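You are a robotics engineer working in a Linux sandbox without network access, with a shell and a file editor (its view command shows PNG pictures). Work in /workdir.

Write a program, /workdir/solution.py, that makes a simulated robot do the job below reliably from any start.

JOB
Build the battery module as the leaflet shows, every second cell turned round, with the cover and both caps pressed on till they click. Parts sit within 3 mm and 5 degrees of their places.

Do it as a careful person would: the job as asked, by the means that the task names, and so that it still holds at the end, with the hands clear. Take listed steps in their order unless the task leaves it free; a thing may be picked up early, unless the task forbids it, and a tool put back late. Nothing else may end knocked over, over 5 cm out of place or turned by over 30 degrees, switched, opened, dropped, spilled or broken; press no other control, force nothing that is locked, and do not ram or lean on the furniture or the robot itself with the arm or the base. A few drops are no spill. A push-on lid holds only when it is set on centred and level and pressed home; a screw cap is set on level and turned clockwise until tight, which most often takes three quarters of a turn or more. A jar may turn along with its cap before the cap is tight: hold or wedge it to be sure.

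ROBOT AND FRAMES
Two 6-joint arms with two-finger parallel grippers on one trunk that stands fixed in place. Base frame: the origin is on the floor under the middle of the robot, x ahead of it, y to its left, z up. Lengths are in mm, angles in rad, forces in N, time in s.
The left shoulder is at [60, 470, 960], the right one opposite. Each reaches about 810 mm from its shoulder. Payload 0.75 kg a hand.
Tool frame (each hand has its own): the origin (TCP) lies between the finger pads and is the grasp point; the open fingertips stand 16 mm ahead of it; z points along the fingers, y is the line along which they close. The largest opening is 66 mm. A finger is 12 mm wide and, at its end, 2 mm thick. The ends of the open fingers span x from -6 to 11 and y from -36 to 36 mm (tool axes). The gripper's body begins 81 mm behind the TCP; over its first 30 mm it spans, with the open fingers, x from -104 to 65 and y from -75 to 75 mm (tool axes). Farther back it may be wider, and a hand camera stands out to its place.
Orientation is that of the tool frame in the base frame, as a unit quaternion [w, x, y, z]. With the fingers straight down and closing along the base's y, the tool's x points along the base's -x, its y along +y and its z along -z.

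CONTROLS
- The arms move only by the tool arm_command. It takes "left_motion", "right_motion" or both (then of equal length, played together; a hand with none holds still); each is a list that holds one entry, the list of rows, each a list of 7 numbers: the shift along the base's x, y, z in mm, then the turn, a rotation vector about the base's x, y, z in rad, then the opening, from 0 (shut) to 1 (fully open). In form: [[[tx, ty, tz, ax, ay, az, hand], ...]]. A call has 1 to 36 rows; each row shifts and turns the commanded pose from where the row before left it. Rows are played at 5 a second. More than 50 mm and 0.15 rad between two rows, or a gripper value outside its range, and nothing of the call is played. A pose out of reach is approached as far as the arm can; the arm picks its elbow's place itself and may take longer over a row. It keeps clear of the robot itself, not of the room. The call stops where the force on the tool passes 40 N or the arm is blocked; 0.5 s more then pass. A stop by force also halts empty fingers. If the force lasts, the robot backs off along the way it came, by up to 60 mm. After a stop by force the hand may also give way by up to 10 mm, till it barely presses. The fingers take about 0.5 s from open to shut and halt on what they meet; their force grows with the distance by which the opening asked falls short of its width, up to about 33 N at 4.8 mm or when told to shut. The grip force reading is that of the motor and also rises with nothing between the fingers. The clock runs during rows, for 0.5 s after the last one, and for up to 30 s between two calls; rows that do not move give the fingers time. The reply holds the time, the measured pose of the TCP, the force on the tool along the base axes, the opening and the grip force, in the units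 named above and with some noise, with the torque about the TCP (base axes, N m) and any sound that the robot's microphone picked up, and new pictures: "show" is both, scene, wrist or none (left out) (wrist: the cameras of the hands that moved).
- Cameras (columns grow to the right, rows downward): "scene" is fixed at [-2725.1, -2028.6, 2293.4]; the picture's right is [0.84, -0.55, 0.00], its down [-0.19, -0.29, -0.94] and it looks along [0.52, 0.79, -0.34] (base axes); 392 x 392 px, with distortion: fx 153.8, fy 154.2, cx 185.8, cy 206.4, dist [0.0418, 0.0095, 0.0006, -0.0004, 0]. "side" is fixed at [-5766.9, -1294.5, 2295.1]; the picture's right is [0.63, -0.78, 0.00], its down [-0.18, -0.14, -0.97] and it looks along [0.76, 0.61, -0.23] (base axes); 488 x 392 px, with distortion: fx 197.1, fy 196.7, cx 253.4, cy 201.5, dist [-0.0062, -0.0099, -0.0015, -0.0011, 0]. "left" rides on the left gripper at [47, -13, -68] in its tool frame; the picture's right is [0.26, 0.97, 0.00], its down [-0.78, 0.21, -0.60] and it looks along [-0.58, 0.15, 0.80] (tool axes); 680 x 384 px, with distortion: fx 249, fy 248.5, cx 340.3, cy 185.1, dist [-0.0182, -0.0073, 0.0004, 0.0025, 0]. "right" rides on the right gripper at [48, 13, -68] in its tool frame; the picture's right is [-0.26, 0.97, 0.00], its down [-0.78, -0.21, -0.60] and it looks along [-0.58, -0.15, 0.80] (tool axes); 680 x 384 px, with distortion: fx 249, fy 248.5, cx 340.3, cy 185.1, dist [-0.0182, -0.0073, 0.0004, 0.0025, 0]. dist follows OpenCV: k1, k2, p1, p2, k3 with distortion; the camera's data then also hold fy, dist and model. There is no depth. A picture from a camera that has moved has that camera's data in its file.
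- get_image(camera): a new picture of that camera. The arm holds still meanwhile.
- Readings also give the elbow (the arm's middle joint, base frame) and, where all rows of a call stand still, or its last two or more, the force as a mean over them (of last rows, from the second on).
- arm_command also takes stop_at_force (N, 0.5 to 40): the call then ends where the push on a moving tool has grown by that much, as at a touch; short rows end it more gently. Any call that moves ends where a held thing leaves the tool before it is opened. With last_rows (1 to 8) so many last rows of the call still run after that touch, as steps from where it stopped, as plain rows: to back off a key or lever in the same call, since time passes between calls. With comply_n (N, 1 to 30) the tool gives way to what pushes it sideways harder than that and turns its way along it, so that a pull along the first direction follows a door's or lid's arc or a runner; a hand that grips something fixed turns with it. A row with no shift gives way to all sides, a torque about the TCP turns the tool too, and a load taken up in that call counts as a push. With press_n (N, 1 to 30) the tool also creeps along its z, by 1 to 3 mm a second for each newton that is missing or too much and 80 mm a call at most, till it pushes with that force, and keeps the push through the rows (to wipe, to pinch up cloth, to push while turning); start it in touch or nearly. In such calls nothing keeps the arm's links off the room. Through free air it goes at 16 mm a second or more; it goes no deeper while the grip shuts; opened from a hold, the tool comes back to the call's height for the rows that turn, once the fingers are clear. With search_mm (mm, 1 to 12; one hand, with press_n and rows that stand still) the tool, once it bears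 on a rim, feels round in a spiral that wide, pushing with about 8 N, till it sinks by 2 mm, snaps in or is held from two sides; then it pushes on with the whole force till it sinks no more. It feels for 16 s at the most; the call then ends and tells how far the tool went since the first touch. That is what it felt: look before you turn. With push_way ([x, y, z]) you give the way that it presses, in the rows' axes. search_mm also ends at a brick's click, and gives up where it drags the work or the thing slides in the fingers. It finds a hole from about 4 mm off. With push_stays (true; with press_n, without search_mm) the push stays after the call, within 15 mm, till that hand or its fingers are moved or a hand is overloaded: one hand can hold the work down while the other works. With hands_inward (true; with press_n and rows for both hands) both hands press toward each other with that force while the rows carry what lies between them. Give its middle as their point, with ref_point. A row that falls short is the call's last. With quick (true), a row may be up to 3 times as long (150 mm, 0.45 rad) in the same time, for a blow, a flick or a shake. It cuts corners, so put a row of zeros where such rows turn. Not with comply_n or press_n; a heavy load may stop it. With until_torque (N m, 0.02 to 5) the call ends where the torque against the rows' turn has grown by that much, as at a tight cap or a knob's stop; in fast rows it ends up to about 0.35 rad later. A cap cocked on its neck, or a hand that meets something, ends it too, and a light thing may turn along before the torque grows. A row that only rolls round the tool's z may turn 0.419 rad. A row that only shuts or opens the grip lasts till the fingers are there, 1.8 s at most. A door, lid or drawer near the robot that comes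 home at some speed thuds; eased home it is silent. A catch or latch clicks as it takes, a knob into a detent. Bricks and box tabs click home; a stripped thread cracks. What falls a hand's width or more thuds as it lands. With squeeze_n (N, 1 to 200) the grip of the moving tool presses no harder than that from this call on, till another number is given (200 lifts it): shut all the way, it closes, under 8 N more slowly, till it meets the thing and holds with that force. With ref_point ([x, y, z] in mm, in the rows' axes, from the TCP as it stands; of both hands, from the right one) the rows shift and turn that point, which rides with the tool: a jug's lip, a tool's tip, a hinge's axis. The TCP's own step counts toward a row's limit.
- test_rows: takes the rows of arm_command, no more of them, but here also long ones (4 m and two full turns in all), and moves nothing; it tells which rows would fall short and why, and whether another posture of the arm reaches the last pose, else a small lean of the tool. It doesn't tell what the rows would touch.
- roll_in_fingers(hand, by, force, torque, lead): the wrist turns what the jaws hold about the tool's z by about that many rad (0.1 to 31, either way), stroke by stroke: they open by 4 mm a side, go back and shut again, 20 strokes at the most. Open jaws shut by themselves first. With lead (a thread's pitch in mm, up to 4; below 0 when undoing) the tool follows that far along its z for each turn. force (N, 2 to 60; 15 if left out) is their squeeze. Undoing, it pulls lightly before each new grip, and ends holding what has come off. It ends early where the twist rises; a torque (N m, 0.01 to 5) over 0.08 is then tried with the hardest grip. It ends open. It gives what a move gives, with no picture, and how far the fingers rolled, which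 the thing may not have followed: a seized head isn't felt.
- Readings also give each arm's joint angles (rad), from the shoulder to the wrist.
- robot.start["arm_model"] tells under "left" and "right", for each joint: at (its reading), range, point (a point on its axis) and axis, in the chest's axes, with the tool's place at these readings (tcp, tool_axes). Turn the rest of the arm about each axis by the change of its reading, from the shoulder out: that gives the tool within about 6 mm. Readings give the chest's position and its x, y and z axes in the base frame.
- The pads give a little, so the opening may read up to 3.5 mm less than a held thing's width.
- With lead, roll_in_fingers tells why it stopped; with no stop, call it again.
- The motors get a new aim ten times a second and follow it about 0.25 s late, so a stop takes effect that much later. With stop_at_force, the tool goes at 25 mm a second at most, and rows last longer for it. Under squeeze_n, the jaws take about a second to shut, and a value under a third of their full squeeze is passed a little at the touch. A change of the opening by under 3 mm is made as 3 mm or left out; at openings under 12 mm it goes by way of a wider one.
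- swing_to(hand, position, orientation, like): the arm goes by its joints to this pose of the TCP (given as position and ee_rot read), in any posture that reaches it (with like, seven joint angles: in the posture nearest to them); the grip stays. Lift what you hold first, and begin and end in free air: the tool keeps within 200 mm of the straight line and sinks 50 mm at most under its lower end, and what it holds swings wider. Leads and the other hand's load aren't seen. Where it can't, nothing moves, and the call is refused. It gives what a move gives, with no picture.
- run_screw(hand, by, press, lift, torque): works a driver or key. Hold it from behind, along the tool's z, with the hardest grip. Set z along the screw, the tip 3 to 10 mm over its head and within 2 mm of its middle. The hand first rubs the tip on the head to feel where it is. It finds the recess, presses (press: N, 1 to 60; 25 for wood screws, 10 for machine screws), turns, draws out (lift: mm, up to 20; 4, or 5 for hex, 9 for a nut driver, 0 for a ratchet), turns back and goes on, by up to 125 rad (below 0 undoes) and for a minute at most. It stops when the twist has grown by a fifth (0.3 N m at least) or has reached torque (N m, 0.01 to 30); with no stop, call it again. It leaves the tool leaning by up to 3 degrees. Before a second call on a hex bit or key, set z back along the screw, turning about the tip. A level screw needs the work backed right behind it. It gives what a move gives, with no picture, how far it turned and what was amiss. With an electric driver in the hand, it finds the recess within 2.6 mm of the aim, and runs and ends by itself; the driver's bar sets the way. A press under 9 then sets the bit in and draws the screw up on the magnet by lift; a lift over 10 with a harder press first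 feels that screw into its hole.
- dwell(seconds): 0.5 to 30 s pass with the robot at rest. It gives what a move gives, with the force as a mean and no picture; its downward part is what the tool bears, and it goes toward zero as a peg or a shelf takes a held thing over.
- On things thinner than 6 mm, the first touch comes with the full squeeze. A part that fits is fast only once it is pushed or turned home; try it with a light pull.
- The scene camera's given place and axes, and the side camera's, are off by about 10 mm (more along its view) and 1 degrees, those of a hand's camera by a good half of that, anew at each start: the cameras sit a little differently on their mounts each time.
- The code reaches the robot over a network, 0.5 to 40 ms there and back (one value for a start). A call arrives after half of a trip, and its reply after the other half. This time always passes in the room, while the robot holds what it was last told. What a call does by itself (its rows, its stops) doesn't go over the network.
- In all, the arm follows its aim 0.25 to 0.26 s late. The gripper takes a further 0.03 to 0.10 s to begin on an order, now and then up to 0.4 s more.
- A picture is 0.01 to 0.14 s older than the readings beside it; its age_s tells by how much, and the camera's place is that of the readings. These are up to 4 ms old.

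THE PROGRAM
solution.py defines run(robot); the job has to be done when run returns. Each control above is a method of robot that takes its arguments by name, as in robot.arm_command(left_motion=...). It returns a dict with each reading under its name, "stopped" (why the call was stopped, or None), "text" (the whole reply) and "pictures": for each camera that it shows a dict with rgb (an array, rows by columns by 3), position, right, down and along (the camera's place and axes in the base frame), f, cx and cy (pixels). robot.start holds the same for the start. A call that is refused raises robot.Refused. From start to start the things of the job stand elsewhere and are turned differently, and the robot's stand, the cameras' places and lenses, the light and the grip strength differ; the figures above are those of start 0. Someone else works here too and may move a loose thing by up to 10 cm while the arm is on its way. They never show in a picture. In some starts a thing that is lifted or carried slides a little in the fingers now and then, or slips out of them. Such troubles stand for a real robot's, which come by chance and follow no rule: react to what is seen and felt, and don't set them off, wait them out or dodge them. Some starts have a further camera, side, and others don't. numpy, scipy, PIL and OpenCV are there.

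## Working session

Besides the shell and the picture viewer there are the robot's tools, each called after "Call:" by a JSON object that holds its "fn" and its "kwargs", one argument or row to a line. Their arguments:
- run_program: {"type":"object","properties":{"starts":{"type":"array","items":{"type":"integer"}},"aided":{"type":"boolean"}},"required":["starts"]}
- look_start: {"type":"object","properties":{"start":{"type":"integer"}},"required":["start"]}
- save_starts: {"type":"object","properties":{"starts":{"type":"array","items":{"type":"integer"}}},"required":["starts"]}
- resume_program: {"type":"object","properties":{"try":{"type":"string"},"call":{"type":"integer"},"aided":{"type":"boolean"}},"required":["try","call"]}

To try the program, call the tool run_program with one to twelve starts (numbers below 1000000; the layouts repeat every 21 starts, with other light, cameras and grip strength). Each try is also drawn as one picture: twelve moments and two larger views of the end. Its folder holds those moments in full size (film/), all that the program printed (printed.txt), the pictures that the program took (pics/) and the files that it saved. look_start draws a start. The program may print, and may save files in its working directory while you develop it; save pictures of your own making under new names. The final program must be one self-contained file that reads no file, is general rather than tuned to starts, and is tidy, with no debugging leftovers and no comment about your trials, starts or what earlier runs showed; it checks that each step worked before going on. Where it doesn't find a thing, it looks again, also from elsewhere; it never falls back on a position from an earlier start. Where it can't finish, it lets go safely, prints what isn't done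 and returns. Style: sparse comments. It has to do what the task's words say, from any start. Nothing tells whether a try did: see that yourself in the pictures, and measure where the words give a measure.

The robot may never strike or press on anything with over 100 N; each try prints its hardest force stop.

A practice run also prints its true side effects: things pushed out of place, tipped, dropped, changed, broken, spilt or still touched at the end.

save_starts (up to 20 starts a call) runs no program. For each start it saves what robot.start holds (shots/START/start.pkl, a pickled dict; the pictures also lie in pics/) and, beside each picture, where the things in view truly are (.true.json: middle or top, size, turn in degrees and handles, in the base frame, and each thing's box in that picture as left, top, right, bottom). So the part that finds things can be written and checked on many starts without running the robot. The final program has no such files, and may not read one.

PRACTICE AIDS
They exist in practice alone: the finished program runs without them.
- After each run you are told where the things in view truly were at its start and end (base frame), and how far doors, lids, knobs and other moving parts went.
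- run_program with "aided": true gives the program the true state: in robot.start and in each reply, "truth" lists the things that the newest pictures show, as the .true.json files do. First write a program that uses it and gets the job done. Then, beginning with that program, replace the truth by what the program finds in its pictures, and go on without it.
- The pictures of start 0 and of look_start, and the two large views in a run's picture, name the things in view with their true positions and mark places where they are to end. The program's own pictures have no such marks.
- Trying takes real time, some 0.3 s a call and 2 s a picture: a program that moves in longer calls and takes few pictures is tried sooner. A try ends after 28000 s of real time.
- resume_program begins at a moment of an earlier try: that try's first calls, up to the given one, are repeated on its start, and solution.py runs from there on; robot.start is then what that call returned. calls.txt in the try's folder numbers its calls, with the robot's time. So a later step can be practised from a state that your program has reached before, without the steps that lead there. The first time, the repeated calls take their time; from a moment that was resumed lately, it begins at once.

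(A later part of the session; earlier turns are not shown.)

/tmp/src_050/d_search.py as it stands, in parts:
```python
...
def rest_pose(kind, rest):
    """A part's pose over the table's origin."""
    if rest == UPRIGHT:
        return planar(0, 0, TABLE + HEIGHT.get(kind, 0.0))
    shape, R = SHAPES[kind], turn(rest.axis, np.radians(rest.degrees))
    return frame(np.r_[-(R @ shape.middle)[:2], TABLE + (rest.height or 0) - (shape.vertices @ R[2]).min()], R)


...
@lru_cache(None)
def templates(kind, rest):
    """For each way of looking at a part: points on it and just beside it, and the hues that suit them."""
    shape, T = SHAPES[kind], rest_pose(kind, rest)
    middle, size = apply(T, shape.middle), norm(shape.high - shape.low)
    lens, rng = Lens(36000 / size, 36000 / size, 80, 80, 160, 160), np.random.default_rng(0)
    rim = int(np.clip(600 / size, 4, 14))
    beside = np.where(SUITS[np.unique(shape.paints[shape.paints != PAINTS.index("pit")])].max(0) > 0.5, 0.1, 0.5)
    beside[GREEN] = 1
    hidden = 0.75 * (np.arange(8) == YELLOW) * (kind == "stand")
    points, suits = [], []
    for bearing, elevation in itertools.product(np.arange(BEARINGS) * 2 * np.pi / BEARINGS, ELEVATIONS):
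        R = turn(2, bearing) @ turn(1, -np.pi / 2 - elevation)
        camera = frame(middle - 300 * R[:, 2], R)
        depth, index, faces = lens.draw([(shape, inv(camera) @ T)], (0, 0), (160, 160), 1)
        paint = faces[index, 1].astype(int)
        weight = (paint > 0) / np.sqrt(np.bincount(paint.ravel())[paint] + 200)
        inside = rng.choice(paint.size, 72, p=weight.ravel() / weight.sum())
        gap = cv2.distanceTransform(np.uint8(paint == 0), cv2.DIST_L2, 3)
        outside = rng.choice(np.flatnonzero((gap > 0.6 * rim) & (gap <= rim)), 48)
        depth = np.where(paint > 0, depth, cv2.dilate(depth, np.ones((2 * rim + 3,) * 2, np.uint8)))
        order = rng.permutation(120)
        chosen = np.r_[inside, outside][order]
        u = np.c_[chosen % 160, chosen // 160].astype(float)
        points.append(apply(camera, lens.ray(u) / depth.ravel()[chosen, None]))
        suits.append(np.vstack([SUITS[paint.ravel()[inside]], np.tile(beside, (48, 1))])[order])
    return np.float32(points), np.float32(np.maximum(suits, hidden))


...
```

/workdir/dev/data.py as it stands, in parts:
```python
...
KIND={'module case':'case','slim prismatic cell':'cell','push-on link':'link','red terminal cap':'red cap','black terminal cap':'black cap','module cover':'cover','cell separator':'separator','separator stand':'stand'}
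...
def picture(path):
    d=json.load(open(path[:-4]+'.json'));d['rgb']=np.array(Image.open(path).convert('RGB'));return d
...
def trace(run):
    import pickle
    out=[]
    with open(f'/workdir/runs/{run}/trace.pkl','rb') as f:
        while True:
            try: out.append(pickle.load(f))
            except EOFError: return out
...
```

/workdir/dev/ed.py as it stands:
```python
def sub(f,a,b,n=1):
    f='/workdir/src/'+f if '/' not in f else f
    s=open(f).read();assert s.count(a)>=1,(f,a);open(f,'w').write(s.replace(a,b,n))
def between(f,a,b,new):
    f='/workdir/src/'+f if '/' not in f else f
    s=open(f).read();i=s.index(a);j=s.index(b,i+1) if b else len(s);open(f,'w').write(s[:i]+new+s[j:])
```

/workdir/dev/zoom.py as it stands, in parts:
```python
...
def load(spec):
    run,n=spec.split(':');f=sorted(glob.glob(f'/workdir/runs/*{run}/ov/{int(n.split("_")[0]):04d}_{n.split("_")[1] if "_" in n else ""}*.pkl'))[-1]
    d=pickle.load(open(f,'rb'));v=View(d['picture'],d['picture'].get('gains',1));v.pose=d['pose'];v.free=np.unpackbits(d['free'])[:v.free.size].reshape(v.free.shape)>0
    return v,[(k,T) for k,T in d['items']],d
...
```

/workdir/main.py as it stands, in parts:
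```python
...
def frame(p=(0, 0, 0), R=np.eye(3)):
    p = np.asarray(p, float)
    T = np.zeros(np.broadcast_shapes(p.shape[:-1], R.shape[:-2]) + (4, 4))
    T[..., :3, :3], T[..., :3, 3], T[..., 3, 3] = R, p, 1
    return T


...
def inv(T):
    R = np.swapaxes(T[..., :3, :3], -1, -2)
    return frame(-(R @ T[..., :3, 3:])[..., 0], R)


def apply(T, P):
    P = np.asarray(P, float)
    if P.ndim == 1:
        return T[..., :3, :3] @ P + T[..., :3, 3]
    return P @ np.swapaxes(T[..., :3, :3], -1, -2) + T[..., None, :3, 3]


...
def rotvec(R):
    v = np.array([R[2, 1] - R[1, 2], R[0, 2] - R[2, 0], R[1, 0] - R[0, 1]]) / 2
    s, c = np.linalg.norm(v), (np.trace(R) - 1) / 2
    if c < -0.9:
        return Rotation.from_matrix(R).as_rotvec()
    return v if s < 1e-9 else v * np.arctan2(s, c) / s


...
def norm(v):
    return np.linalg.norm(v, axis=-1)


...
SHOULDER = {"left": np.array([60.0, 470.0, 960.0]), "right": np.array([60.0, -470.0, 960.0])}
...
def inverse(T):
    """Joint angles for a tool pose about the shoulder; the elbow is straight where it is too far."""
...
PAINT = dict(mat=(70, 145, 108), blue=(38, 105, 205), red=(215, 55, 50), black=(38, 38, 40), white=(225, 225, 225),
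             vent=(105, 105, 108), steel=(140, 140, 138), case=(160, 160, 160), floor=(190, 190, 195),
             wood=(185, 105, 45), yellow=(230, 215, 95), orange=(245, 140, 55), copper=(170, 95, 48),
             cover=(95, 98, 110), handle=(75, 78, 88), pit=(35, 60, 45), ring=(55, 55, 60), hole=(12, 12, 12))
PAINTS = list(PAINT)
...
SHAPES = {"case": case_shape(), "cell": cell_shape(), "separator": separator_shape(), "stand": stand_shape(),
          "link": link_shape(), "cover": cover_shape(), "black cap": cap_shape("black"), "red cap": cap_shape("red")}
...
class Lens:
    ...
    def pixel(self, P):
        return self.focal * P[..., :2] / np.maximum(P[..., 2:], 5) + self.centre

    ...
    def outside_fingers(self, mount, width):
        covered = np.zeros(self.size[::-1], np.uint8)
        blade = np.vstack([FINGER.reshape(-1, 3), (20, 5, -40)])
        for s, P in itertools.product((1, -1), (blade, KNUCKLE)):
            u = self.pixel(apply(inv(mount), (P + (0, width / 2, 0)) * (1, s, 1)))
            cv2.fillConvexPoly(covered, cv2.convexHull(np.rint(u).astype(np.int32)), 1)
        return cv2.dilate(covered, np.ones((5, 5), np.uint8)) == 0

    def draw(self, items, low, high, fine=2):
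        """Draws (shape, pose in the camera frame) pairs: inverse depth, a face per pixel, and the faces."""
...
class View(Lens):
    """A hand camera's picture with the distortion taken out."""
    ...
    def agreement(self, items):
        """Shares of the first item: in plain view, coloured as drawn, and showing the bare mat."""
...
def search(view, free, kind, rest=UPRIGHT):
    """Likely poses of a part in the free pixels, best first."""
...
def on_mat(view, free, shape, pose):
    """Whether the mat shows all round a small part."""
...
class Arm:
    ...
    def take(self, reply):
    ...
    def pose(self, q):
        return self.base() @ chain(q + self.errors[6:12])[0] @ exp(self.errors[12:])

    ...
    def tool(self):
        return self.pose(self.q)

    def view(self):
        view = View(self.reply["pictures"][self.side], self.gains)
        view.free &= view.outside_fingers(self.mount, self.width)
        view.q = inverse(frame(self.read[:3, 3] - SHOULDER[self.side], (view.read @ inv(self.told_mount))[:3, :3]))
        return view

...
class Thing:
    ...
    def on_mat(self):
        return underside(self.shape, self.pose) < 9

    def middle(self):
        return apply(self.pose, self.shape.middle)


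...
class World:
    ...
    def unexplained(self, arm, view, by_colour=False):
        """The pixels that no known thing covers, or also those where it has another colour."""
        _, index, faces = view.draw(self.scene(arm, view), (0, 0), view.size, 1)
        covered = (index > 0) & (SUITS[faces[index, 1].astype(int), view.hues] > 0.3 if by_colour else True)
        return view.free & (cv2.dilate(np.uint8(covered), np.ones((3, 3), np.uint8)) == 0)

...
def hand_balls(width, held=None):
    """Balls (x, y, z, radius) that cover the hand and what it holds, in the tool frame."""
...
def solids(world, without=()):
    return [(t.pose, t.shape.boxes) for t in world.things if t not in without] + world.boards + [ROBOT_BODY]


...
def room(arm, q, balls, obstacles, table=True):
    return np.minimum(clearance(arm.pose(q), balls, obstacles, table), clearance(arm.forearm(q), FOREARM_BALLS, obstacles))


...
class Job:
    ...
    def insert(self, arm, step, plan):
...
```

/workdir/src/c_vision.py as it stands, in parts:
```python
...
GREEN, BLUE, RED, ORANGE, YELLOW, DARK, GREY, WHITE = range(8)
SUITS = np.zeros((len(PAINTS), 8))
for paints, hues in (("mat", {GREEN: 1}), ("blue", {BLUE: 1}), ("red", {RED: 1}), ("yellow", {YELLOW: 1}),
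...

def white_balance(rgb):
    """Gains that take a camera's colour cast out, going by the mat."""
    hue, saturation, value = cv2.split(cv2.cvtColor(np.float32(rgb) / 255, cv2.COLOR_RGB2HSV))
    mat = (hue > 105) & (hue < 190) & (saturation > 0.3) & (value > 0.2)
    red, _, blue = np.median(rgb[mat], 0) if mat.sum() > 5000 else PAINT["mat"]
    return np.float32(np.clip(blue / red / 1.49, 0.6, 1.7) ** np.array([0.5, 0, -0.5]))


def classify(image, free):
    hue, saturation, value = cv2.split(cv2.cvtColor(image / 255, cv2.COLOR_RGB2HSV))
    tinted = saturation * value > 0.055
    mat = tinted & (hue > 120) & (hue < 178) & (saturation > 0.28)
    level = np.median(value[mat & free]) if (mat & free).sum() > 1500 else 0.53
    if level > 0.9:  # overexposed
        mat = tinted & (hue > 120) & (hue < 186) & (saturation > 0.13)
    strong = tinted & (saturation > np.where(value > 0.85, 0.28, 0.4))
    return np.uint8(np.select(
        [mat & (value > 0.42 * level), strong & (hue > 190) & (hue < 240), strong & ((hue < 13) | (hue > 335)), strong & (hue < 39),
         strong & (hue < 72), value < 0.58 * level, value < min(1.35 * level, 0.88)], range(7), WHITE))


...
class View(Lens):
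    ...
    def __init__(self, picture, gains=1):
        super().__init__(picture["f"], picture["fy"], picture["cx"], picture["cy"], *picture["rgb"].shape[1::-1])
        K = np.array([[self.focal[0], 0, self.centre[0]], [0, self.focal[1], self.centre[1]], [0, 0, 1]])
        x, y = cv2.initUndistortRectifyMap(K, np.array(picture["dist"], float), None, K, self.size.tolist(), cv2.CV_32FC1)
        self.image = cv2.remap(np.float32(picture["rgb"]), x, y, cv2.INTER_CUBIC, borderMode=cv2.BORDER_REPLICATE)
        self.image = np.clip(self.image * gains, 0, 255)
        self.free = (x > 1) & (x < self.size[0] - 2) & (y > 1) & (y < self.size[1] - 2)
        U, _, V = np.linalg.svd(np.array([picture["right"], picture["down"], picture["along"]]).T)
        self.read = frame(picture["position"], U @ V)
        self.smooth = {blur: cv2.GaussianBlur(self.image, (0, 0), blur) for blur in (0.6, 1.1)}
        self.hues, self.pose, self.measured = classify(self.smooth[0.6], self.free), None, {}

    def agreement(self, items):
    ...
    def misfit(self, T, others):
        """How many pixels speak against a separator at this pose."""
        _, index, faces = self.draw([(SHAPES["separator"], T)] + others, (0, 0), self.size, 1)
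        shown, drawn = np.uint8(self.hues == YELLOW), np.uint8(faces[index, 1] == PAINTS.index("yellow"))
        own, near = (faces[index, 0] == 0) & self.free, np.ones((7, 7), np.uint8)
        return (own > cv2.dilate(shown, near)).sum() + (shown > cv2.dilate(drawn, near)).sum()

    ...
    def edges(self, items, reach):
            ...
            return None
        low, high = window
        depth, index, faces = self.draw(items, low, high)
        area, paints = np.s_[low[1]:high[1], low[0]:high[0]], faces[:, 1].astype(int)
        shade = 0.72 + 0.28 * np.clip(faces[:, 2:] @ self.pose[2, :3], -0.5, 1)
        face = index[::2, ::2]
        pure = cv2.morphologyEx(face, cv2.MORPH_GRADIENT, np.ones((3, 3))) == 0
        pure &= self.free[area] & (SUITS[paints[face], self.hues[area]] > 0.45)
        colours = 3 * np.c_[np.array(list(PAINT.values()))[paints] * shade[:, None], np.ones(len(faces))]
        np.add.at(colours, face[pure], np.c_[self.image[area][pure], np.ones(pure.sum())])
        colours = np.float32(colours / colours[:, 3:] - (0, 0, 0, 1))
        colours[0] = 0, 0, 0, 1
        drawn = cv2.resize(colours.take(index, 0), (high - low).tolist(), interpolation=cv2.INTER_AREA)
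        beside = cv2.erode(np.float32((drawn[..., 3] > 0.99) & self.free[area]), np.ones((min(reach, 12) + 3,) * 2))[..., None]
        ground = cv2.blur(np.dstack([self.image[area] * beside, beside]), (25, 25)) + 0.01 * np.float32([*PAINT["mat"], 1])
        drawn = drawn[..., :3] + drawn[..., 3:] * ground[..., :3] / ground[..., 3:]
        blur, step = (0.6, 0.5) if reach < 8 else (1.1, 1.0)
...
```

```bash
cd /workdir/dev; python3 - <<'E'
from ed import *
between('c_vision.py','SUITS = np.zeros','def white_balance','''HUES = [("mat", {GREEN: 1}), ("blue", {BLUE: 1}), ("red", {RED: 1}), ("yellow", {YELLOW: 1}), ("wood orange copper", {ORANGE: 1}),
        ("black ring hole", {DARK: 1, GREY: 0.4}), ("white", {WHITE: 1, GREY: 0.5}), ("cover handle", {GREY: 1, DARK: 0.9}),
        ("vent steel case floor", {GREY: 1, WHITE: 0.7, DARK: 0.6}), ("pit", dict.fromkeys(range(8), 0.8))]
GLARE_HUES = [("wood orange copper", {YELLOW: 0.9}), ("yellow", {WHITE: 0.7}), ("vent steel case floor cover handle", {WHITE: 1})]


@lru_cache(None)
def suits_table(glare):
    """How well each hue suits each paint, in a normal or an overexposed picture."""
    table = np.zeros((len(PAINTS), 8))
    for paints, hues in HUES + GLARE_HUES * glare:
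        table[np.ix_([PAINTS.index(paint) for paint in paints.split()], list(hues))] = list(hues.values())
    return table


''')
sub('c_vision.py','''    if level > 0.9:  # overexposed
''','''    if level > 0.9:
''')
sub('c_vision.py','''    return np.uint8(np.select(
        [mat''','''    return level, np.uint8(np.select(
        [mat''')
sub('c_vision.py','''def classify(image, free):
''','''def classify(image, free):
    """How bright the mat is, and each pixel's hue."""
''')
sub('c_vision.py','''        self.hues, self.pose, self.measured = classify(self.smooth[0.6], self.free), None, {}
''','''        level, self.hues = classify(self.smooth[0.6], self.free)
        self.glare, self.pose, self.measured = bool(level > 0.76), None, {}
        self.suits = suits_table(self.glare)
        self.paint = np.minimum(np.array(list(PAINT.values())) * (level / 0.57 if self.glare else 1), 280)
''')
s=open('/workdir/src/c_vision.py').read()
s=s.replace('SUITS[','self.suits[').replace('np.array(list(PAINT.values()))[paints]','self.paint[paints]')
s=s.replace('np.uint8(faces[index, 1] == PAINTS.index("yellow"))','np.uint8(self.suits[faces[index, 1].astype(int), YELLOW] > 0)')
s=s.replace('''        return (own > cv2.dilate(shown, near)).sum()''','''        suited = np.uint8(self.suits[PAINTS.index("yellow"), self.hues] > 0)
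        return (own > cv2.dilate(suited, near)).sum()''')
open('/workdir/src/c_vision.py','w').write(s)
sub('d_search.py','def templates(kind, rest):','def templates(kind, rest, glare):')
sub('d_search.py','    shape, T = SHAPES[kind], rest_pose(kind, rest)\n    middle','    shape, T, table = SHAPES[kind], rest_pose(kind, rest), suits_table(glare)\n    middle')
sub('d_search.py','SUITS[','table[',5)
sub('d_search.py','templates(kind, rest)\n','templates(kind, rest, view.glare)\n')
sub('f_world.py','SUITS[','view.suits[')
E
python3 build.py; grep -n "SUITS" *.py ../src/*.py | head -5; cat t_see.py
```

```text
t_caps.py:15:    suit=SUITS[items[0][0].paints[0]][hues]>0.3
"""replay of observe() on a saved picture: t_see.py start129:392 KIND"""
import sys;sys.path.insert(0,'/workdir/dev')
from data import *
import main
main.dbg=lambda *a:None;main.snap=lambda *a:None
def load(spec):
    run,n=spec.split(':');n=int(n);d=sorted(glob.glob(f'/workdir/runs/*{run}'))[-1]
    c=[f for f in sorted(glob.glob(d+'/ck/*.pkl')) if int(f.split('/')[-1][:4])<n][-1]
    job=pickle.load(open(c,'rb'))[1]
    for t in job.world.things: t.shape=SHAPES[t.kind]
    rec=pickle.load(open(f'{d}/ov/{n:04d}_see.pkl','rb'))
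    tr=[t for t in trace(d.split('/')[-1]) if t[0]==n][-1]
    side='left' if 'left_motion' in tr[2] else 'right';arm=job.arms[side=='right']
    arm.take(dict(tr[3],pictures={side:rec['picture']}))
    return job,arm,arm.view(),rec
if __name__=='__main__':
  for spec in sys.argv[2:]:
    kind=sys.argv[1].replace('_',' ')
    job,arm,view,rec=load(spec);W=job.world;view.pose=arm.pose(view.q)@arm.mount
    print(spec)
    for t in W.all(kind):
        if not t.loose: continue
        items=[(t.shape,inv(view.pose)@t.pose)]+W.scene(arm,view,t)
        d=norm(t.middle()-view.pose[:3,3])
        if d>250: continue
        print('  dist %.0f spotted %.0f seen %.2f agree'%(d,t.spotted,t.seen),np.array(view.agreement(items)),t.middle(),t.pose[2,:3])
        of=view.fit
        def ff(*a,**k):
            f=of(*a,**k);print('    fit',f and (round(f.match,2),f.hits,np.array(view.agreement([(t.shape,f.pose)]+items[1:]))));return f
        view.fit=ff;print('    measure',W.measure(arm,view,t));view.fit=of
    print('  truth',[(np.round(t['centre']),t.get('yaw')) for t in rec['truth'] if KIND.get(t['name'])==kind])
```

```bash
cd /workdir/dev; cat > t_glare.py <<'E'
from zoom import *
import collections
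run=sys.argv[1];kind=sys.argv[2];res=collections.Counter()
for f in sorted(glob.glob(f'/workdir/runs/{run}/ov/*_see.pkl'))[::int(os.environ.get('K',3))]:
    v,items,d=load(run+':'+f.split('/')[-1][:8]);sh=SHAPES[kind]
    others=[(SHAPES[k],T) for k,T in items if k and k!=kind]
    _,index,faces=v.draw(others,(0,0),v.size,1);free=v.free&(cv2.dilate(np.uint8(index>0),np.ones((3,3)))==0)
    found=search(v,free,kind);out=[]
    for t in d['truth']:
        if KIND.get(t['name'])!=kind or t['centre'][2]>800: continue
        P=apply(inv(v.pose),np.array(t['centre']));u=v.pixel(P).astype(int)
        if P[2]<30 or (u<15).any() or (u>v.size-15).any() or not free[u[1],u[0]]: continue
        c=[(q,T) for q,T in found if norm((apply(T,sh.middle)-t['centre'])[:2])<15]
        r='-'
        if c:
            q,T=c[0];fit=v.fit(sh,inv(v.pose)@T,np.diag([10,10,1,.01,.01,.3])**2,others,(7,3,3))
            r='q%.2f mat%d'%(q,on_mat(v,free,sh,T))+(' m%.2f h%d a%.2f'%(fit.match,fit.hits,v.agreement([(sh,fit.pose)]+others)[1]) if fit else '')
        out.append('d%.0f %s'%(norm(P),r))
    if out: print(f.split('/')[-1][:4],'G' if v.glare else 'n',' | '.join(out))
E
python3 t_glare.py 050_start5014 link | head -40
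```

```text
0341 G d301 q0.77 mat0 m0.85 h75 a0.92
0359 G d216 q0.95 mat1 m0.96 h143 a0.87
0488 G d243 q0.95 mat1 m0.90 h145 a0.88 | d242 q0.91 mat1 m0.87 h161 a0.75
0494 G d255 q0.95 mat1 m0.99 h172 a0.89
0500 G d271 q0.91 mat1 m0.99 h108 a0.85 | d256 q0.92 mat1 m0.99 h120 a0.86 | d243 q0.80 mat1 m0.96 h96 a0.89
0510 G d261 q0.77 mat1 m0.90 h69 a0.89 | d247 q0.93 mat1 m0.98 h126 a0.87 | d240 q0.94 mat1 m0.95 h155 a0.90
0517 G d255 q0.90 mat1 m0.97 h106 a0.90 | d252 q0.95 mat1 m0.96 h135 a0.87
0529 G d209 q0.90 mat1 m0.93 h208 a0.70
0538 G d378 q0.90 mat1 m0.99 h80 a0.81 | d370 q0.89 mat1 m0.99 h87 a0.80 | d350 q0.90 mat1 m1.00 h99 a0.83
0601 G d251 q0.93 mat1 m0.98 h129 a0.89 | d299 q0.93 mat1 m0.93 h109 a0.82 | d316 q0.94 mat1 m0.94 h114 a0.83
0607 G d256 q0.92 mat1 m0.92 h129 a0.84 | d229 q0.93 mat1 m0.85 h109 a0.88 | d229 q0.94 mat1 m0.89 h124 a0.88
0614 G d306 q0.87 mat1 m0.94 h99 a0.84 | d251 q0.88 mat1 m0.96 h108 a0.69 | d270 q0.89 mat1 m0.99 h104 a0.81
0621 G d141 q0.83 mat1 m1.00 h177 a0.91 | d144 q0.95 mat1 m0.99 h156 a0.90
0627 G d242 q0.90 mat1 m0.90 h120 a0.83 | d249 q0.91 mat1 m0.94 h90 a0.86 | d243 q0.86 mat1 m0.91 h84 a0.88
0634 G d142 q0.93 mat1 m1.00 h202 a0.89 | d143 q0.86 mat1 m0.97 h273 a0.89
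0640 G d235 q0.92 mat1 m0.93 h174 a0.85 | d253 q0.92 mat1 m0.99 h96 a0.87 | d251 q0.95 mat1 m0.95 h105 a0.88
0648 G d287 q0.82 mat1 m0.96 h70 a0.87 | d231 q0.93 mat1 m0.94 h108 a0.85 | d235 q0.91 mat1 m0.99 h160 a0.77
0660 G d324 q0.94 mat1 m0.91 h114 a0.87
```

```bash
cd /workdir/dev; sed -n '/^1[0-3][0-9] /p' ../runs/050_start5014/log.txt | cut -c1-170 | sed -n '8,14p;22,34p'; python3 tr.py 050_start5014 120 130 | cut -c1-220; cat ../src/e_arm.py
```

```text
112 pick cell 2 left (457.6 202.5 740.0) cost 5.1 0 8 True tilt 50 28.00 over 0.0 q2 1.90 
119 at pick [1.0 -0.6 0.5 | 0.1 -0.2 0.0]
120 width 27.70 [0.8 -0.6 0.6 | 0.0 -0.2 -0.0]
121 grip 0.74 277 [-1.2 1.1 0.2 | 0.7 -0.0 0.0] 27.70
121 == cell 2 t=355 cpu=47 357MB
121 place cell 2 (552.3 15.2 753.0) cost 3.8 15.50 True over 2.7 q2 0.77
124   # arm_command stopped in row 32 (left hand): the force on the tool passed its limit at 40 N (the readings are from after the stop); the commanded pose is now the me
128   # arm_command stopped in row 20 (left hand): the force on the tool passed its limit at 40 N (the readings are from after the stop); the commanded pose is now the me
128 TROUBLE stopped in row 20 (left hand): the force on the tool passed its limit at 40 N (the readings are from
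129 == cell 2 t=388 cpu=48 357MB
131 set down [428.4 -89.4 744.2 | 1.6 1.2 166.4]
133 == cell 2 t=404 cpu=48 357MB
133 pick cell 2 left (429.6 -88.7 740.0) cost 7.2 0 8 True tilt 60 28.00 over 2.4 q2 1.11 
120 l  6 dq    0   -0    1   -1    0    2 | q-lead   -1   24    3    6   -6   -2 | q-aim   -1   24    3    6   -6   -2 | F    3   -1   -0 
121 l 11 dq   -1  -94  -15   85   44 -127 | q-lead   -0   57   14    4   -8    5 | q-aim   -0   34    6    9   -1    4 | F    2   -0   -5 
122 l 36 dq -402  -14 -431 1132 -477 -1966 | q-lead   -5   25    8   54    7  -70 | q-aim    5   16   22  -10    4    9 | F  -14   12   -6 
123 l 36 dq -237  357 -660  788  645 -1127 | q-lead    3   51   26  -15   -3    2 | q-aim    3   51   26  -15   -3    2 | F   -4    7  -11 
124 l 36 dq  -23   88 -116   15   92  -45 | q-lead    2   76  -63  -40   66   44 | q-aim    2   16  -92  -52   88   70 | F   -1    3   -2 STOP
125 swing_to
126 l 11 dq   -0   -0   12    5   -9  -13 | q-lead   -4   16  -80  -51   77   58 | q-aim   -1   44  -72  -46   70   57 | F   -1    3   -3 STOP
127 swing_to
128 l 36 dq -229    4    8  -12   -8   -2 | q-lead    5  -74 -227 -179  230  286 | q-aim    5  -87 -232 -190  240  304 | F   -1    3   -3 STOP
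129 swing_to
130 l 36 dq   -4   84  200  128 -198 -238 | q-lead   -0   29   -5  -10    9   -3 | q-aim   -0   25   -8  -14   14    4 | F    1    0    1 
q [-1.18  0.94  0.9   0.87  0.92 -1.41] learnt    0    0    0    3   -0    2 /    1    1    0   -1    2   -3
# ---------------------------------------------------------------- arms

OPEN = 66.0
STIFFNESS = np.array([43.0, 265.0, 227.0, 90.0, 75.0, 90.0])
PLAYS = np.array([(-2.5, 0, -1.5, -3, -3.8, -3), (2.5, 0, 11.5, 3, 2.5, 3)]) * 1e-3
SAG = np.array([0, 0, 1.3, 11, 15, 0]) * 1e-3  # rad for each N m of weight
JITTER = np.array([1.3, 2.2, 2.5, 5.0, 5.0, 4.0]) * 1e-3
STRENGTH, RESERVE = 17.3, 1.0  # the torque, in N m, up to which the shoulder rises readily, and what more it may
SUBSETS = [np.flatnonzero(bits) for bits in itertools.product((0, 1), repeat=6)][1:]


def stairs(before, path, dragging):
    """Postures, and whether each is a stair.

    With the arm nearly straight, the friction of shoulder and elbow turning against each other
    reads as a collision. There they take turns, the rising one first unless the table is to bear the load.
    """
    for q in path:
        d = q - before
        if min(q[2], before[2]) < (1.2 if dragging else 0.95) and d[1] * d[2] < 0 and min(abs(d[1]), abs(d[2])) > 3e-4:
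            half, waiting = before + d / 2, 1 + int((d[2] > 0) != dragging)
            half[[waiting, 3 - waiting]] = before[waiting], q[3 - waiting]
            half[4] -= (half[1] + half[2] - before[1] - before[2] - (d[1] + d[2]) / 2) * np.cos(q[3])
            yield half, True
            yield q, True
        else:
            yield q, False
        before = q


class Arm:
    """One arm: its calibration, and joint-level control that allows for sag and friction."""

    def __init__(self, robot, side):
        self.robot, self.side = robot, side
        self.errors = np.zeros(18)  # base pose, joint offsets, tool pose
        self.opening, self.strength = 1.0, STRENGTH
        self.learnt = np.zeros((2, 6))
        self.take(robot.start)
        self.aim, self.lost = self.q.copy(), True
        self.held, self.snaps = None, 0
        self.gains = white_balance(robot.start["pictures"][side]["rgb"])
        view = View(robot.start["pictures"][side], self.gains)
        self.told_mount = inv(self.read) @ view.read
        self.mount, self.mount_match = view.find_mount(self.told_mount, self.width)

    def take(self, reply):
        side = self.side
        q = np.array(reply[side + "_joint angles"])[[0, 1, 3, 4, 5, 6]] * SIGN[side]
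        w, x, y, z = reply[side + "_ee_rot"]
        self.read = frame(reply[side + "_position"], Rotation.from_quat([x, y, z, w]).as_matrix())
        T, axes, points = chain(q)  # the tool's position is read more finely than the joints
        J = np.vstack([np.cross(axes, T[:3, 3] - points).T / 160, axes.T])
        r = np.r_[(self.read[:3, 3] - SHOULDER[side] - T[:3, 3]) / 160, rotvec(self.read[:3, :3] @ T[:3, :3].T)]
        self.q = q + np.linalg.solve(J.T @ J + np.eye(6), J.T @ r)
        self.width = reply[side + "_width"]
        self.force = np.array(reply.get(side + "_mean force", reply[side + "_wrist_force"]))
        self.reply = reply

    def call(self, control, **arguments):
        try:
            self.take(getattr(self.robot, control)(**arguments))
        except self.robot.Refused as refusal:
            raise Trouble(str(refusal)) from refusal
        self.snaps += "snap" in self.reply["text"]

    def base(self):
        return shifted(exp(self.errors[:6]), SHOULDER[self.side])

    def pose(self, q):
        return self.base() @ chain(q + self.errors[6:12])[0] @ exp(self.errors[12:])

    def forearm(self, q):
        q = q + self.errors[6:12]
        return self.base() @ frame(chain(q)[2][..., 3, :], turn(2, q[..., 0]) @ turn(1, q[..., 1] + q[..., 2]))

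    def joints(self, T):
        return inverse(inv(self.base()) @ T @ inv(exp(self.errors[12:]))) - self.errors[6:12]

    def tool(self):
        return self.pose(self.q)

    def view(self):
        view = View(self.reply["pictures"][self.side], self.gains)
        view.free &= view.outside_fingers(self.mount, self.width)
        view.q = inverse(frame(self.read[:3, 3] - SHOULDER[self.side], (view.read @ inv(self.told_mount))[:3, :3]))
        return view

    def jacobian(self, q, point):
        _, axes, points = chain(q + self.errors[6:12])
        base = self.base()
        axes = axes @ base[:3, :3].T
        return np.vstack([np.cross(axes, point - apply(base, points)).T, axes.T])

    def weight(self):
        return self.held.weight if self.held else 0.0

    def overload(self, q, weight):
        """How much more torque it takes to raise the shoulder with this weight in the hand than there is."""
        return np.maximum(shoulder_torque(q, weight)[1] - self.strength, 0) * (weight > 0)

    def borne(self, q, dragging):
        """The weight that the arm bears; when dragging, the table bears what is too much for the shoulder."""
        empty, each = shoulder_torque(q, 0)[1], shoulder_torque(q, 1)[1] - shoulder_torque(q, 0)[1]
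        return np.clip((self.strength - 0.5 - empty) / each, 0, self.weight()) if dragging else self.weight()

    def lag(self, q, way, dragging=False):
        """How far each joint is off its command while it moves the given way (1, -1, or 0 for at ease)."""
        weight = self.borne(q, dragging)
        sag = self.jacobian(q, self.pose(q)[:3, 3])[2] * -1e-3 * (weight + 3) * SAG
        edges = PLAYS + sag + np.outer((-0.33, 0.33), np.abs(sag))
        edges[:, 1] = np.array(shoulder_torque(q, weight)) / STIFFNESS[1]
        forward, backward = edges + self.learnt
        return forward * (1 + way) / 2 + backward * (1 - way) / 2

    def play(self, aims, rest=1, look=False):
        """Commands these joint angles one after the other, a row each or more."""
        rows, before = [], self.aim
        for aim in aims:
            for n in itertools.count(1):
                T = chain(np.linspace(before, aim, n + 1))[0]
                steps = [np.r_[b[:3, 3] - a[:3, 3], rotvec(b[:3, :3] @ a[:3, :3].T)] for a, b in zip(T, T[1:])]
                if all(norm(s[:3]) < 48 and norm(s[3:]) < 0.145 for s in steps):
                    break
            rows += zip(steps, np.linspace(before, aim, n + 1)[1:])
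            before = aim
        rows += [(np.zeros(6), before)] * rest
        for i in range(0, len(rows), 36):
            part = rows[i:i + 36]
            motion = [[[float(v) for v in step] + [float(self.opening)] for step, _ in part]]
            show = "wrist" if look and i + 36 >= len(rows) else "none"
            TRACE["aims"] = self.side, self.weight(), self.learnt.copy(), self.q, self.aim, np.array([a for _, a in part])  # DBG
            self.call("arm_command", show=show, **{self.side + "_motion": motion})
            self.aim = part[-1][1]
            if self.reply["stopped"] or "out of reach" in self.reply["text"]:
                self.aim, self.lost = self.q - np.clip(0, self.lag(self.q, 1), self.lag(self.q, -1)), True
                return False
        return True

    def swing(self, q):
        """Goes by the joints to an absolute command."""
        aim = q - self.lag(q, 0)
        T = shifted(chain(aim)[0], SHOULDER[self.side])
        x, y, z, w = Rotation.from_matrix(T[:3, :3]).as_quat().tolist()
        like = np.insert(aim * SIGN[self.side], 2, 0).tolist()
        self.call("swing_to", hand=self.side, position=T[:3, 3].tolist(), orientation=[w, x, y, z], like=like)
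        self.aim, self.lost = aim, bool(self.reply["stopped"])

    def anchor(self):
        """Commands the present posture afresh, since shifts add up to a drift and a stop resets the command."""
        with suppress(Trouble):
            self.swing(self.q)

    def follow(self, path, learn=0.0, rest=0, look=False, dragging=False):
        """Runs along a list of joint angles, leading each joint by its friction, and eases off at the end."""
        if self.lost:
            self.anchor()
        aims, at, last = [], self.q, np.zeros(6)
        for q, stair in stairs(self.q, np.minimum(path, HIGH), dragging):
            way = np.sign(q - at) * (np.abs(q - at) > 3e-4)
            at, last = np.where(way, q, at), np.where(way, way, last)
            lead = np.where((way == 0) & stair & [0, 1, 1, 0, 0, 0], -0.3 * last, last)
            aims += [at - self.lag(q, lead, dragging)] * (3 if stair else 1)
        aims += aims[-1:] * 2 + [at - self.lag(at, 0, dragging)]
        if np.abs(at - self.q).max() < 0.04:
            aims = np.where(last == 0, self.aim, aims)
        start = self.q
        done = self.play(aims, rest, look)
        needed = shoulder_torque(self.q, self.weight())[1]
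        if self.weight() and not dragging and self.q[1] > at[1] + 0.02 and 0 < self.strength - needed < 2:
            self.strength = max(needed - 0.6, STRENGTH - 2.5)
            dbg("weak", self.strength)  # DBG
        elif done and learn and not self.lost:
            miss = np.clip(self.q - at, -0.012, 0.012)
            change = np.where(np.abs(self.q - start) < 5e-4, miss - 1e-3 * last, learn * miss)
            for j in np.flatnonzero(last):
                self.learnt[int(last[j] < 0), j] += change[j]
            self.learnt = np.clip(self.learnt, -0.015, 0.015)
        return done

    def glide(self, legs, speed=40.0, dragging=False, **options):
        """Runs along legs of joint angles, easing into and out of each; speed is in mm a row."""
        path = []
        for leg in legs:
            change = np.diff(leg, axis=0)
            spare = np.maximum(self.strength + 1.2 - shoulder_torque(leg[1:], self.borne(leg[1:], dragging))[1], 0.8)
            steps = np.max([norm(np.diff(self.pose(leg)[:, :3, 3], axis=0)), 330 * np.abs(change).max(1),
                            -100 * speed * change[:, 1] / spare], 0)
            s = np.r_[0, np.cumsum(steps)]
            if s[-1] > 0.5:
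                u = np.linspace(0, 1, int(1.4 * s[-1] / speed) + 3)[1:]
                u = s[-1] * (0.4 * u + 0.3 - 0.3 * np.cos(np.pi * u))
                path += list(np.transpose([np.interp(u, s, q) for q in leg.T]))
        return self.follow(path or [self.q], dragging=dragging, **options)

    def dip(self, depth):
        """Lowers the hand by the shoulder alone, which keeps it from straying sideways."""
        angle = -depth / self.jacobian(self.q, self.tool()[:3, 3])[2, 1]
        return self.follow([self.q + angle * s * np.eye(6)[1] for s in (1 / 3, 2 / 3, 1)])

    def lean(self, q, tip, force):
        """Bears straight down with this force on what the tip touched in the posture q, and resists its sliding."""
        point = apply(self.pose(q), tip)
        J = self.jacobian(q, point)
        slid = np.clip((apply(self.tool(), tip) - point) * (1, 1, 0), -5, 5)
        aim = q - self.lag(q, 0) - J[2] * force * 1e-3 / STIFFNESS - np.linalg.solve(J, np.r_[1.5 * slid, 0, 0, 0]) * (force > 0)
        return self.play(np.linspace(self.aim, aim, 5)[1:], 4)

    def grip(self, width, rows=4, look=False):
        self.opening = np.clip(width / OPEN, 0, 1)
        return self.play([], rows, look)

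    def holds(self):
        return self.width > max(self.held.width - 5, 0.6)

    def error(self, goal, held):
        return log(inv(goal) @ self.tool() @ held)

    def settle(self, goal, held, tolerance, tries=10):
        """Nudges single joints till the frame held (in the tool) lies at the goal within the tolerance."""
        tolerance = np.array(tolerance, float)
        for _ in range(tries):
            e = self.error(goal, held) / tolerance
            if np.abs(e).max() < 1:
                return True
            J = np.kron(np.eye(2), goal[:3, :3].T) @ self.jacobian(self.q, goal[:3, 3]) / tolerance[:, None]
            best, weak = (e @ e, None), self.overload(self.q, self.weight()) > RESERVE
            for use in SUBSETS:
                A = J[:, use]
                step = -np.linalg.solve(A.T @ A + 300 * np.eye(len(use)), A.T @ e)
                cost = ((e + A @ step) ** 2).sum() + 0.3 * ((A * JITTER[use]) ** 2).sum() + 300 * step @ step
                step = np.bincount(use, step, 6)
                if cost < best[0] and np.abs(step).max() > 5e-4 and not (weak and step[1] < 0):
                    best = cost, step
            if best[1] is None or not self.follow([self.q + best[1]], learn=0.4):
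                break
        return np.abs(self.error(goal, held) / tolerance).max() < 1
```

```bash
cd /workdir/dev; cat > /tmp/t1.py <<'E'
import sys;sys.path.insert(0,'/workdir/dev')
from data import *
d='050_start5014'
job=pickle.load(open(sorted(glob.glob(f'/workdir/runs/{d}/ck/0121*'))[0],'rb'))[1]
arm=job.arms[0];W=job.world
np.set_printoptions(precision=1,suppress=True,linewidth=200)
print([(t.kind,t.middle()) for t in W.things if t.kind in('case','cell')],W.boards[0][0][:3,3],W.boards[0][1])
for t in trace(d):
    if 121<=t[0]<=130:
        arm.take(t[3]);T=arm.tool()@arm.held.pose
        print(t[0],'cell',T[:3,3],np.degrees(rotvec(T[:3,:3])),'tcp',arm.tool()[:3,3],'z',arm.tool()[:3,2]*100,'room %.1f'%room(arm,arm.q[None],hand_balls(arm.width,arm.held),solids(W))[0],arm.q*10,t[3]['text'].count('heard'), t[3]['left_elbow'])
E
python3 /tmp/t1.py; grep -n "^12[1-9]\|^13[01]" ../runs/050_start5014/calls.txt | cut -c1-150; ls ../runs/050_start5014/pics | grep -i "png" | sed -n 28,42p | tr '\n' ' '
```

```text
[('case', array([552.2,  -1.2, 794. ])), ('cell', array([552.2,  48.4, 808.4])), ('cell', array([552.8, -18.3, 808.4]))] [802.2  45.  740. ] [[[   0.  200.]
  [-215.  215.]
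  [   0.  310.]]]
121 cell [456.9 199.3 781.5] [ 0.3  0.8 94.5] tcp [457.3 205.9 882.1] z [  6.2 -76.7 -63.9] room 30.0 [ -2.8   4.2  18.8 -11.8   8.8  19.8] 0 [229.1, 421.0, 1210.0]
122 cell [538.6  75.  898.6] [  0.1   0.7 138.9] tcp [534.3  79.7 999.2] z [ 58.1 -50.1 -64.1] room 30.0 [-6.8  4.  14.5 -0.4  4.   0.1] 0 [194.0, 361.1, 1212.1]
123 cell [554.9  21.7 913.4] [ -0.9   1.  176.3] tcp [ 547.9   23.1 1013.9] z [ 77.1  -4.8 -63.5] room 30.0 [ -9.2   7.6   7.9   7.4  10.5 -11.2] 0 [211.1, 270.9, 1135.9]
124 cell [550.4  14.8 897.2] [  -0.3   -0.5 -179.8] tcp [544.6  15.2 997.8] z [ 76.4   0.9 -64.5] room 30.0 [ -9.4   8.5   6.8   7.6  11.4 -11.6] 0 [215.0, 256.0, 1113.0]
125 cell [549.7  14.  896.7] [  -0.5   -0.6 -179.9] tcp [544.2  14.5 997.3] z [ 76.2   0.6 -64.7] room 30.0 [ -9.4   8.5   6.8   7.6  11.4 -11.6] 0 [215.0, 256.0, 1113.0]
126 cell [550.1  13.7 893.7] [  -0.4   -0.9 -179.8] tcp [544.4  14.5 994.3] z [ 76.3   0.6 -64.6] room 30.0 [ -9.4   8.5   6.9   7.6  11.3 -11.7] 0 [215.0, 256.0, 1113.0]
127 cell [549.3  13.5 893.2] [  -0.7   -0.8 -179.9] tcp [544.   14.2 993.8] z [ 76.1   0.4 -64.9] room 30.0 [ -9.4   8.5   6.9   7.6  11.3 -11.7] 0 [215.1, 255.9, 1113.9]
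128 cell [430.1 -86.2 886.1] [  1.9   0.8 166.7] tcp [426.5 -84.3 986.8] z [ 73.2 -17.1 -65.9] room 30.0 [-11.7   8.5   7.    7.4  11.2 -11.7] 0 [162.9, 225.9, 1112.9]
129 cell [429.6 -86.5 885.3] [  1.9   0.7 166.5] tcp [426.  -84.8 986. ] z [ 73.2 -17.3 -66. ] room 30.0 [-11.7   8.5   7.    7.4  11.2 -11.7] 0 [162.9, 225.9, 1112.9]
130 cell [428.8 -88.1 778.8] [  1.7   0.4 166.4] tcp [425.  -86.6 879.4] z [ 73.3 -17.3 -65.8] room 26.2 [-11.8   9.4   9.    8.7   9.2 -14.1] 0 [166.0, 214.1, 1089.8]
121:121 355.1 s arm_command
122:122 364.4 s arm_command
123:123 372.2 s arm_command
124:124 379.1 s arm_command
125:125 379.8 s swing_to
126:126 381.1 s arm_command
127:127 381.8 s swing_to
128:128 387.1 s arm_command
129:129 387.9 s swing_to
130:130 395.7 s arm_command
131:131 400.2 s arm_command
100_right.png 108_right.png 115_right.png 119_right.png 137_right.png 141_right.png 146_left.png 151_left.png 157_left.png 171_left.png 182_left.png 183_left.png 196_left.png 201_left.png 220_left.png 
```

```bash
cd /workdir; grep -v " gate \| grip \| lean \|width\|at pick" runs/050_start2033/log.txt | sed -n '1p;/^1[0-4][0-9] /p;/^2[5-9][0-9] /p;/^30[0-9] /p' | cut -c1-150; grep " gate \| grip " runs/050_start2033/log.txt | sed -n '/^2[4-9][0-9] /p' | cut -c1-150
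```

```text
22 lacking ['cell'] [array([731.25,  22.5 , 740.  ])]
107 end [1.0 -0.7 13.2 | -0.5 -0.6 0.0] (-5.2 11.4 -6.1)
111 placed 0.40 0.41 0.00 0.29 true (0.0 0.5 0.0)
111 == cell 2 t=364 cpu=36 344MB
111 == cell 4 t=364 cpu=36 344MB
114 hunt cell (655.0 -620.0) True
116 hunt cell (675.0 -620.0) True
119 hunt cell (605.0 175.0) True
122 hunt cell (505.0 -605.0) True
125 hunt cell (460.0 325.0) True
129 hunt cell (705.0 -625.0) True
131 hunt cell (500.0 -605.0) True
134 hunt cell (640.0 80.0) True
134 pick cell 4 left (615.2 119.9 740.0) cost 8.1 0 8 False tilt 40 28.00 over 2.4 q2 1.04 
141 draw in [2, 30, 4, 17] aside 0.00 (0.9 1.1) (0.6 1.6)
145 drawn [-0.4 0.7 -0.5 | 0.2 -0.0 0.0] (2.3 -3.1 -0.6)
146 == cell 4 t=500 cpu=48 354MB
146 place cell 4 (370.0 0.0 740.0) cost 5.5 0 False over 0.0 q2 1.64
149 == above t=522 cpu=49 354MB
290 TROUBLE the separator does not go in
291 == separator 3 t=929 cpu=77 354MB
301 end [-1.2 0.5 14.3 | -0.1 0.1 0.2] (-5.2 -4.2 -2.0)
305 placed 0.38 0.86 0.01 -0.19 true (-1.0 1.0 0.0)
305 == separator 3 t=962 cpu=80 354MB
305 == link 1-2 t=962 cpu=80 354MB
305 pick link 1-2 right (327.9 -237.1 740.0) cost 4.4 0 8 True tilt 55 18.20 over 0.0 q2 1.52 
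243 grip 0.99 124 [-0.4 -0.1 0.4 | -0.1 0.3 -0.7] 2.10
246 grip 0.99 122 [0.1 -0.4 -0.0 | -0.3 -0.0 -0.2] 2.10
248 gate 76.50 (0.0 0.0) True [-0.7 0.2 4.1 | 0.0 -0.0 0.2] [-1.1 -0.3 -3.3 | -0.6 0.6 0.2]
249 grip 0.98 122 [0.0 0.0 -0.0 | 0.0 -0.0 -0.0] 2.10
254 gate 76.50 (0.0 1.0) True [0.6 1.4 1.6 | -0.3 0.2 0.4] [1.1 0.7 -1.9 | -0.7 0.1 0.7]
255 grip 1.00 125 [-0.0 -0.1 0.0 | -0.1 0.0 -0.0] 2.10
260 gate 76.50 (0.5 -1.5) True [2.1 -1.4 2.6 | 0.1 -0.0 -0.2] [1.1 -2.4 -1.3 | -0.3 0.2 -0.2]
261 grip 1.00 120 [-0.0 0.2 0.0 | 0.1 0.0 0.1] 2.10
265 gate 76.50 (0.0 1.5) True [-0.4 2.4 2.8 | -0.0 -0.0 -0.1] [-0.2 2.7 -1.4 | -0.3 0.2 -0.1]
266 grip 0.99 125 [-0.0 -0.2 0.0 | -0.2 0.0 -0.0] 2.10
269 gate 76.50 (-0.5 -1.5) True [-0.5 -1.1 3.0 | -0.0 0.1 0.0] [-0.6 -0.8 -1.4 | -0.4 0.1 0.1]
270 grip 0.97 115 [-0.0 -0.1 -0.0 | -0.1 -0.0 -0.1] 2.10
278 gate 76.50 (0.0 0.5) False [0.1 0.6 6.5 | 0.2 -0.2 -0.0] [-0.6 0.1 -0.6 | -0.4 0.4 -0.1]
279 grip 0.98 122 [-0.0 0.3 0.0 | 0.2 0.0 0.1] 2.10
283 gate 76.50 (0.0 2.5) True [-0.4 3.5 2.5 | -0.0 0.2 -0.0] [0.7 3.6 0.6 | -0.4 0.1 0.1]
284 grip 1.00 124 [-0.1 -0.2 0.0 | -0.1 0.1 -0.0] 2.10
289 gate 76.50 (0.0 -3.0) True [0.0 -2.5 1.7 | -0.2 0.0 0.0] [0.5 -1.5 -1.8 | -0.5 0.0 0.2]
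290 grip 0.99 122 [-0.1 -0.2 0.0 | -0.1 0.1 -0.1] 2.10
292 grip 0.99 122 [-0.1 0.2 0.0 | 0.2 0.1 0.1] 2.10
297 gate 76.50 (0.0 0.0) True [-0.2 0.0 2.6 | -0.4 0.4 -0.1] [-0.6 -0.6 -8.5 | -1.0 0.8 -0.1]
```

```bash
cd /workdir/dev; cat > /tmp/t2.py <<'E'
import sys;sys.path.insert(0,'/workdir/dev')
from data import *
import main
d=sys.argv[1];kind=sys.argv[2];c=np.array(eval(sys.argv[3]),float)
job=pickle.load(open(sorted(glob.glob(f'/workdir/runs/{d}/ck/*'))[0],'rb'))[1];W=job.world;sh=SHAPES[kind]
pics=sorted(glob.glob(f'/workdir/runs/{d}/pics/*.png'));pics=[p for p in pics if 'scene' not in p and 'side' not in p]
tiles=[]
for p in pics[:int(sys.argv[4])]:
    pic=picture(p);arm=job.arms['right' in p.split('/')[-1]]
    v=View(pic,arm.gains);v.free&=v.outside_fingers(arm.mount,66)
    Tt=v.read@inv(arm.told_mount);v.q=inverse(frame(Tt[:3,3]-SHOULDER[arm.side],Tt[:3,:3]));v.pose=arm.pose(v.q)@arm.mount
    P=apply(inv(v.pose),c);u=v.pixel(P).astype(int)
    if P[2]<30 or (u<0).any() or (u>=v.size).any(): continue
    free=W.unexplained(arm,v);found=[(q,T) for q,T in search(v,free,kind) if norm((apply(T,sh.middle)-c)[:2])<30]
    print(p.split('/')[-1],'d %.0f free %d'%(norm(P),free[u[1],u[0]]),[('%.2f'%q,np.round(T[:2,3])) for q,T in found])
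    im=np.pad(np.uint8(v.image),((70,70),(70,70),(0,0)))[u[1]:u[1]+140,u[0]:u[0]+140][::-1,::-1];tiles.append(im)
Image.fromarray(np.hstack(tiles[:7])).save('/tmp/m.png')
E
python3 /tmp/t2.py 050_start2033 cell "(612,126,795)" 18
```

```text
000_left.png d 441 free 1 [('0.76', array([616., 122.]))]
000_right.png d 501 free 0 []
003_left.png d 646 free 0 []
005_left.png d 514 free 1 []
006_left.png d 479 free 1 [('0.73', array([615., 122.]))]
010_left.png d 348 free 0 []
013_left.png d 360 free 0 []
014_left.png d 488 free 0 []
016_left.png d 425 free 0 []
022_right.png d 529 free 1 []
025_right.png d 424 free 1 [('0.72', array([612., 118.]))]
037_left.png d 250 free 1 [('0.72', array([618., 120.]))]
043_left.png d 226 free 1 [('0.73', array([614., 122.]))]
```

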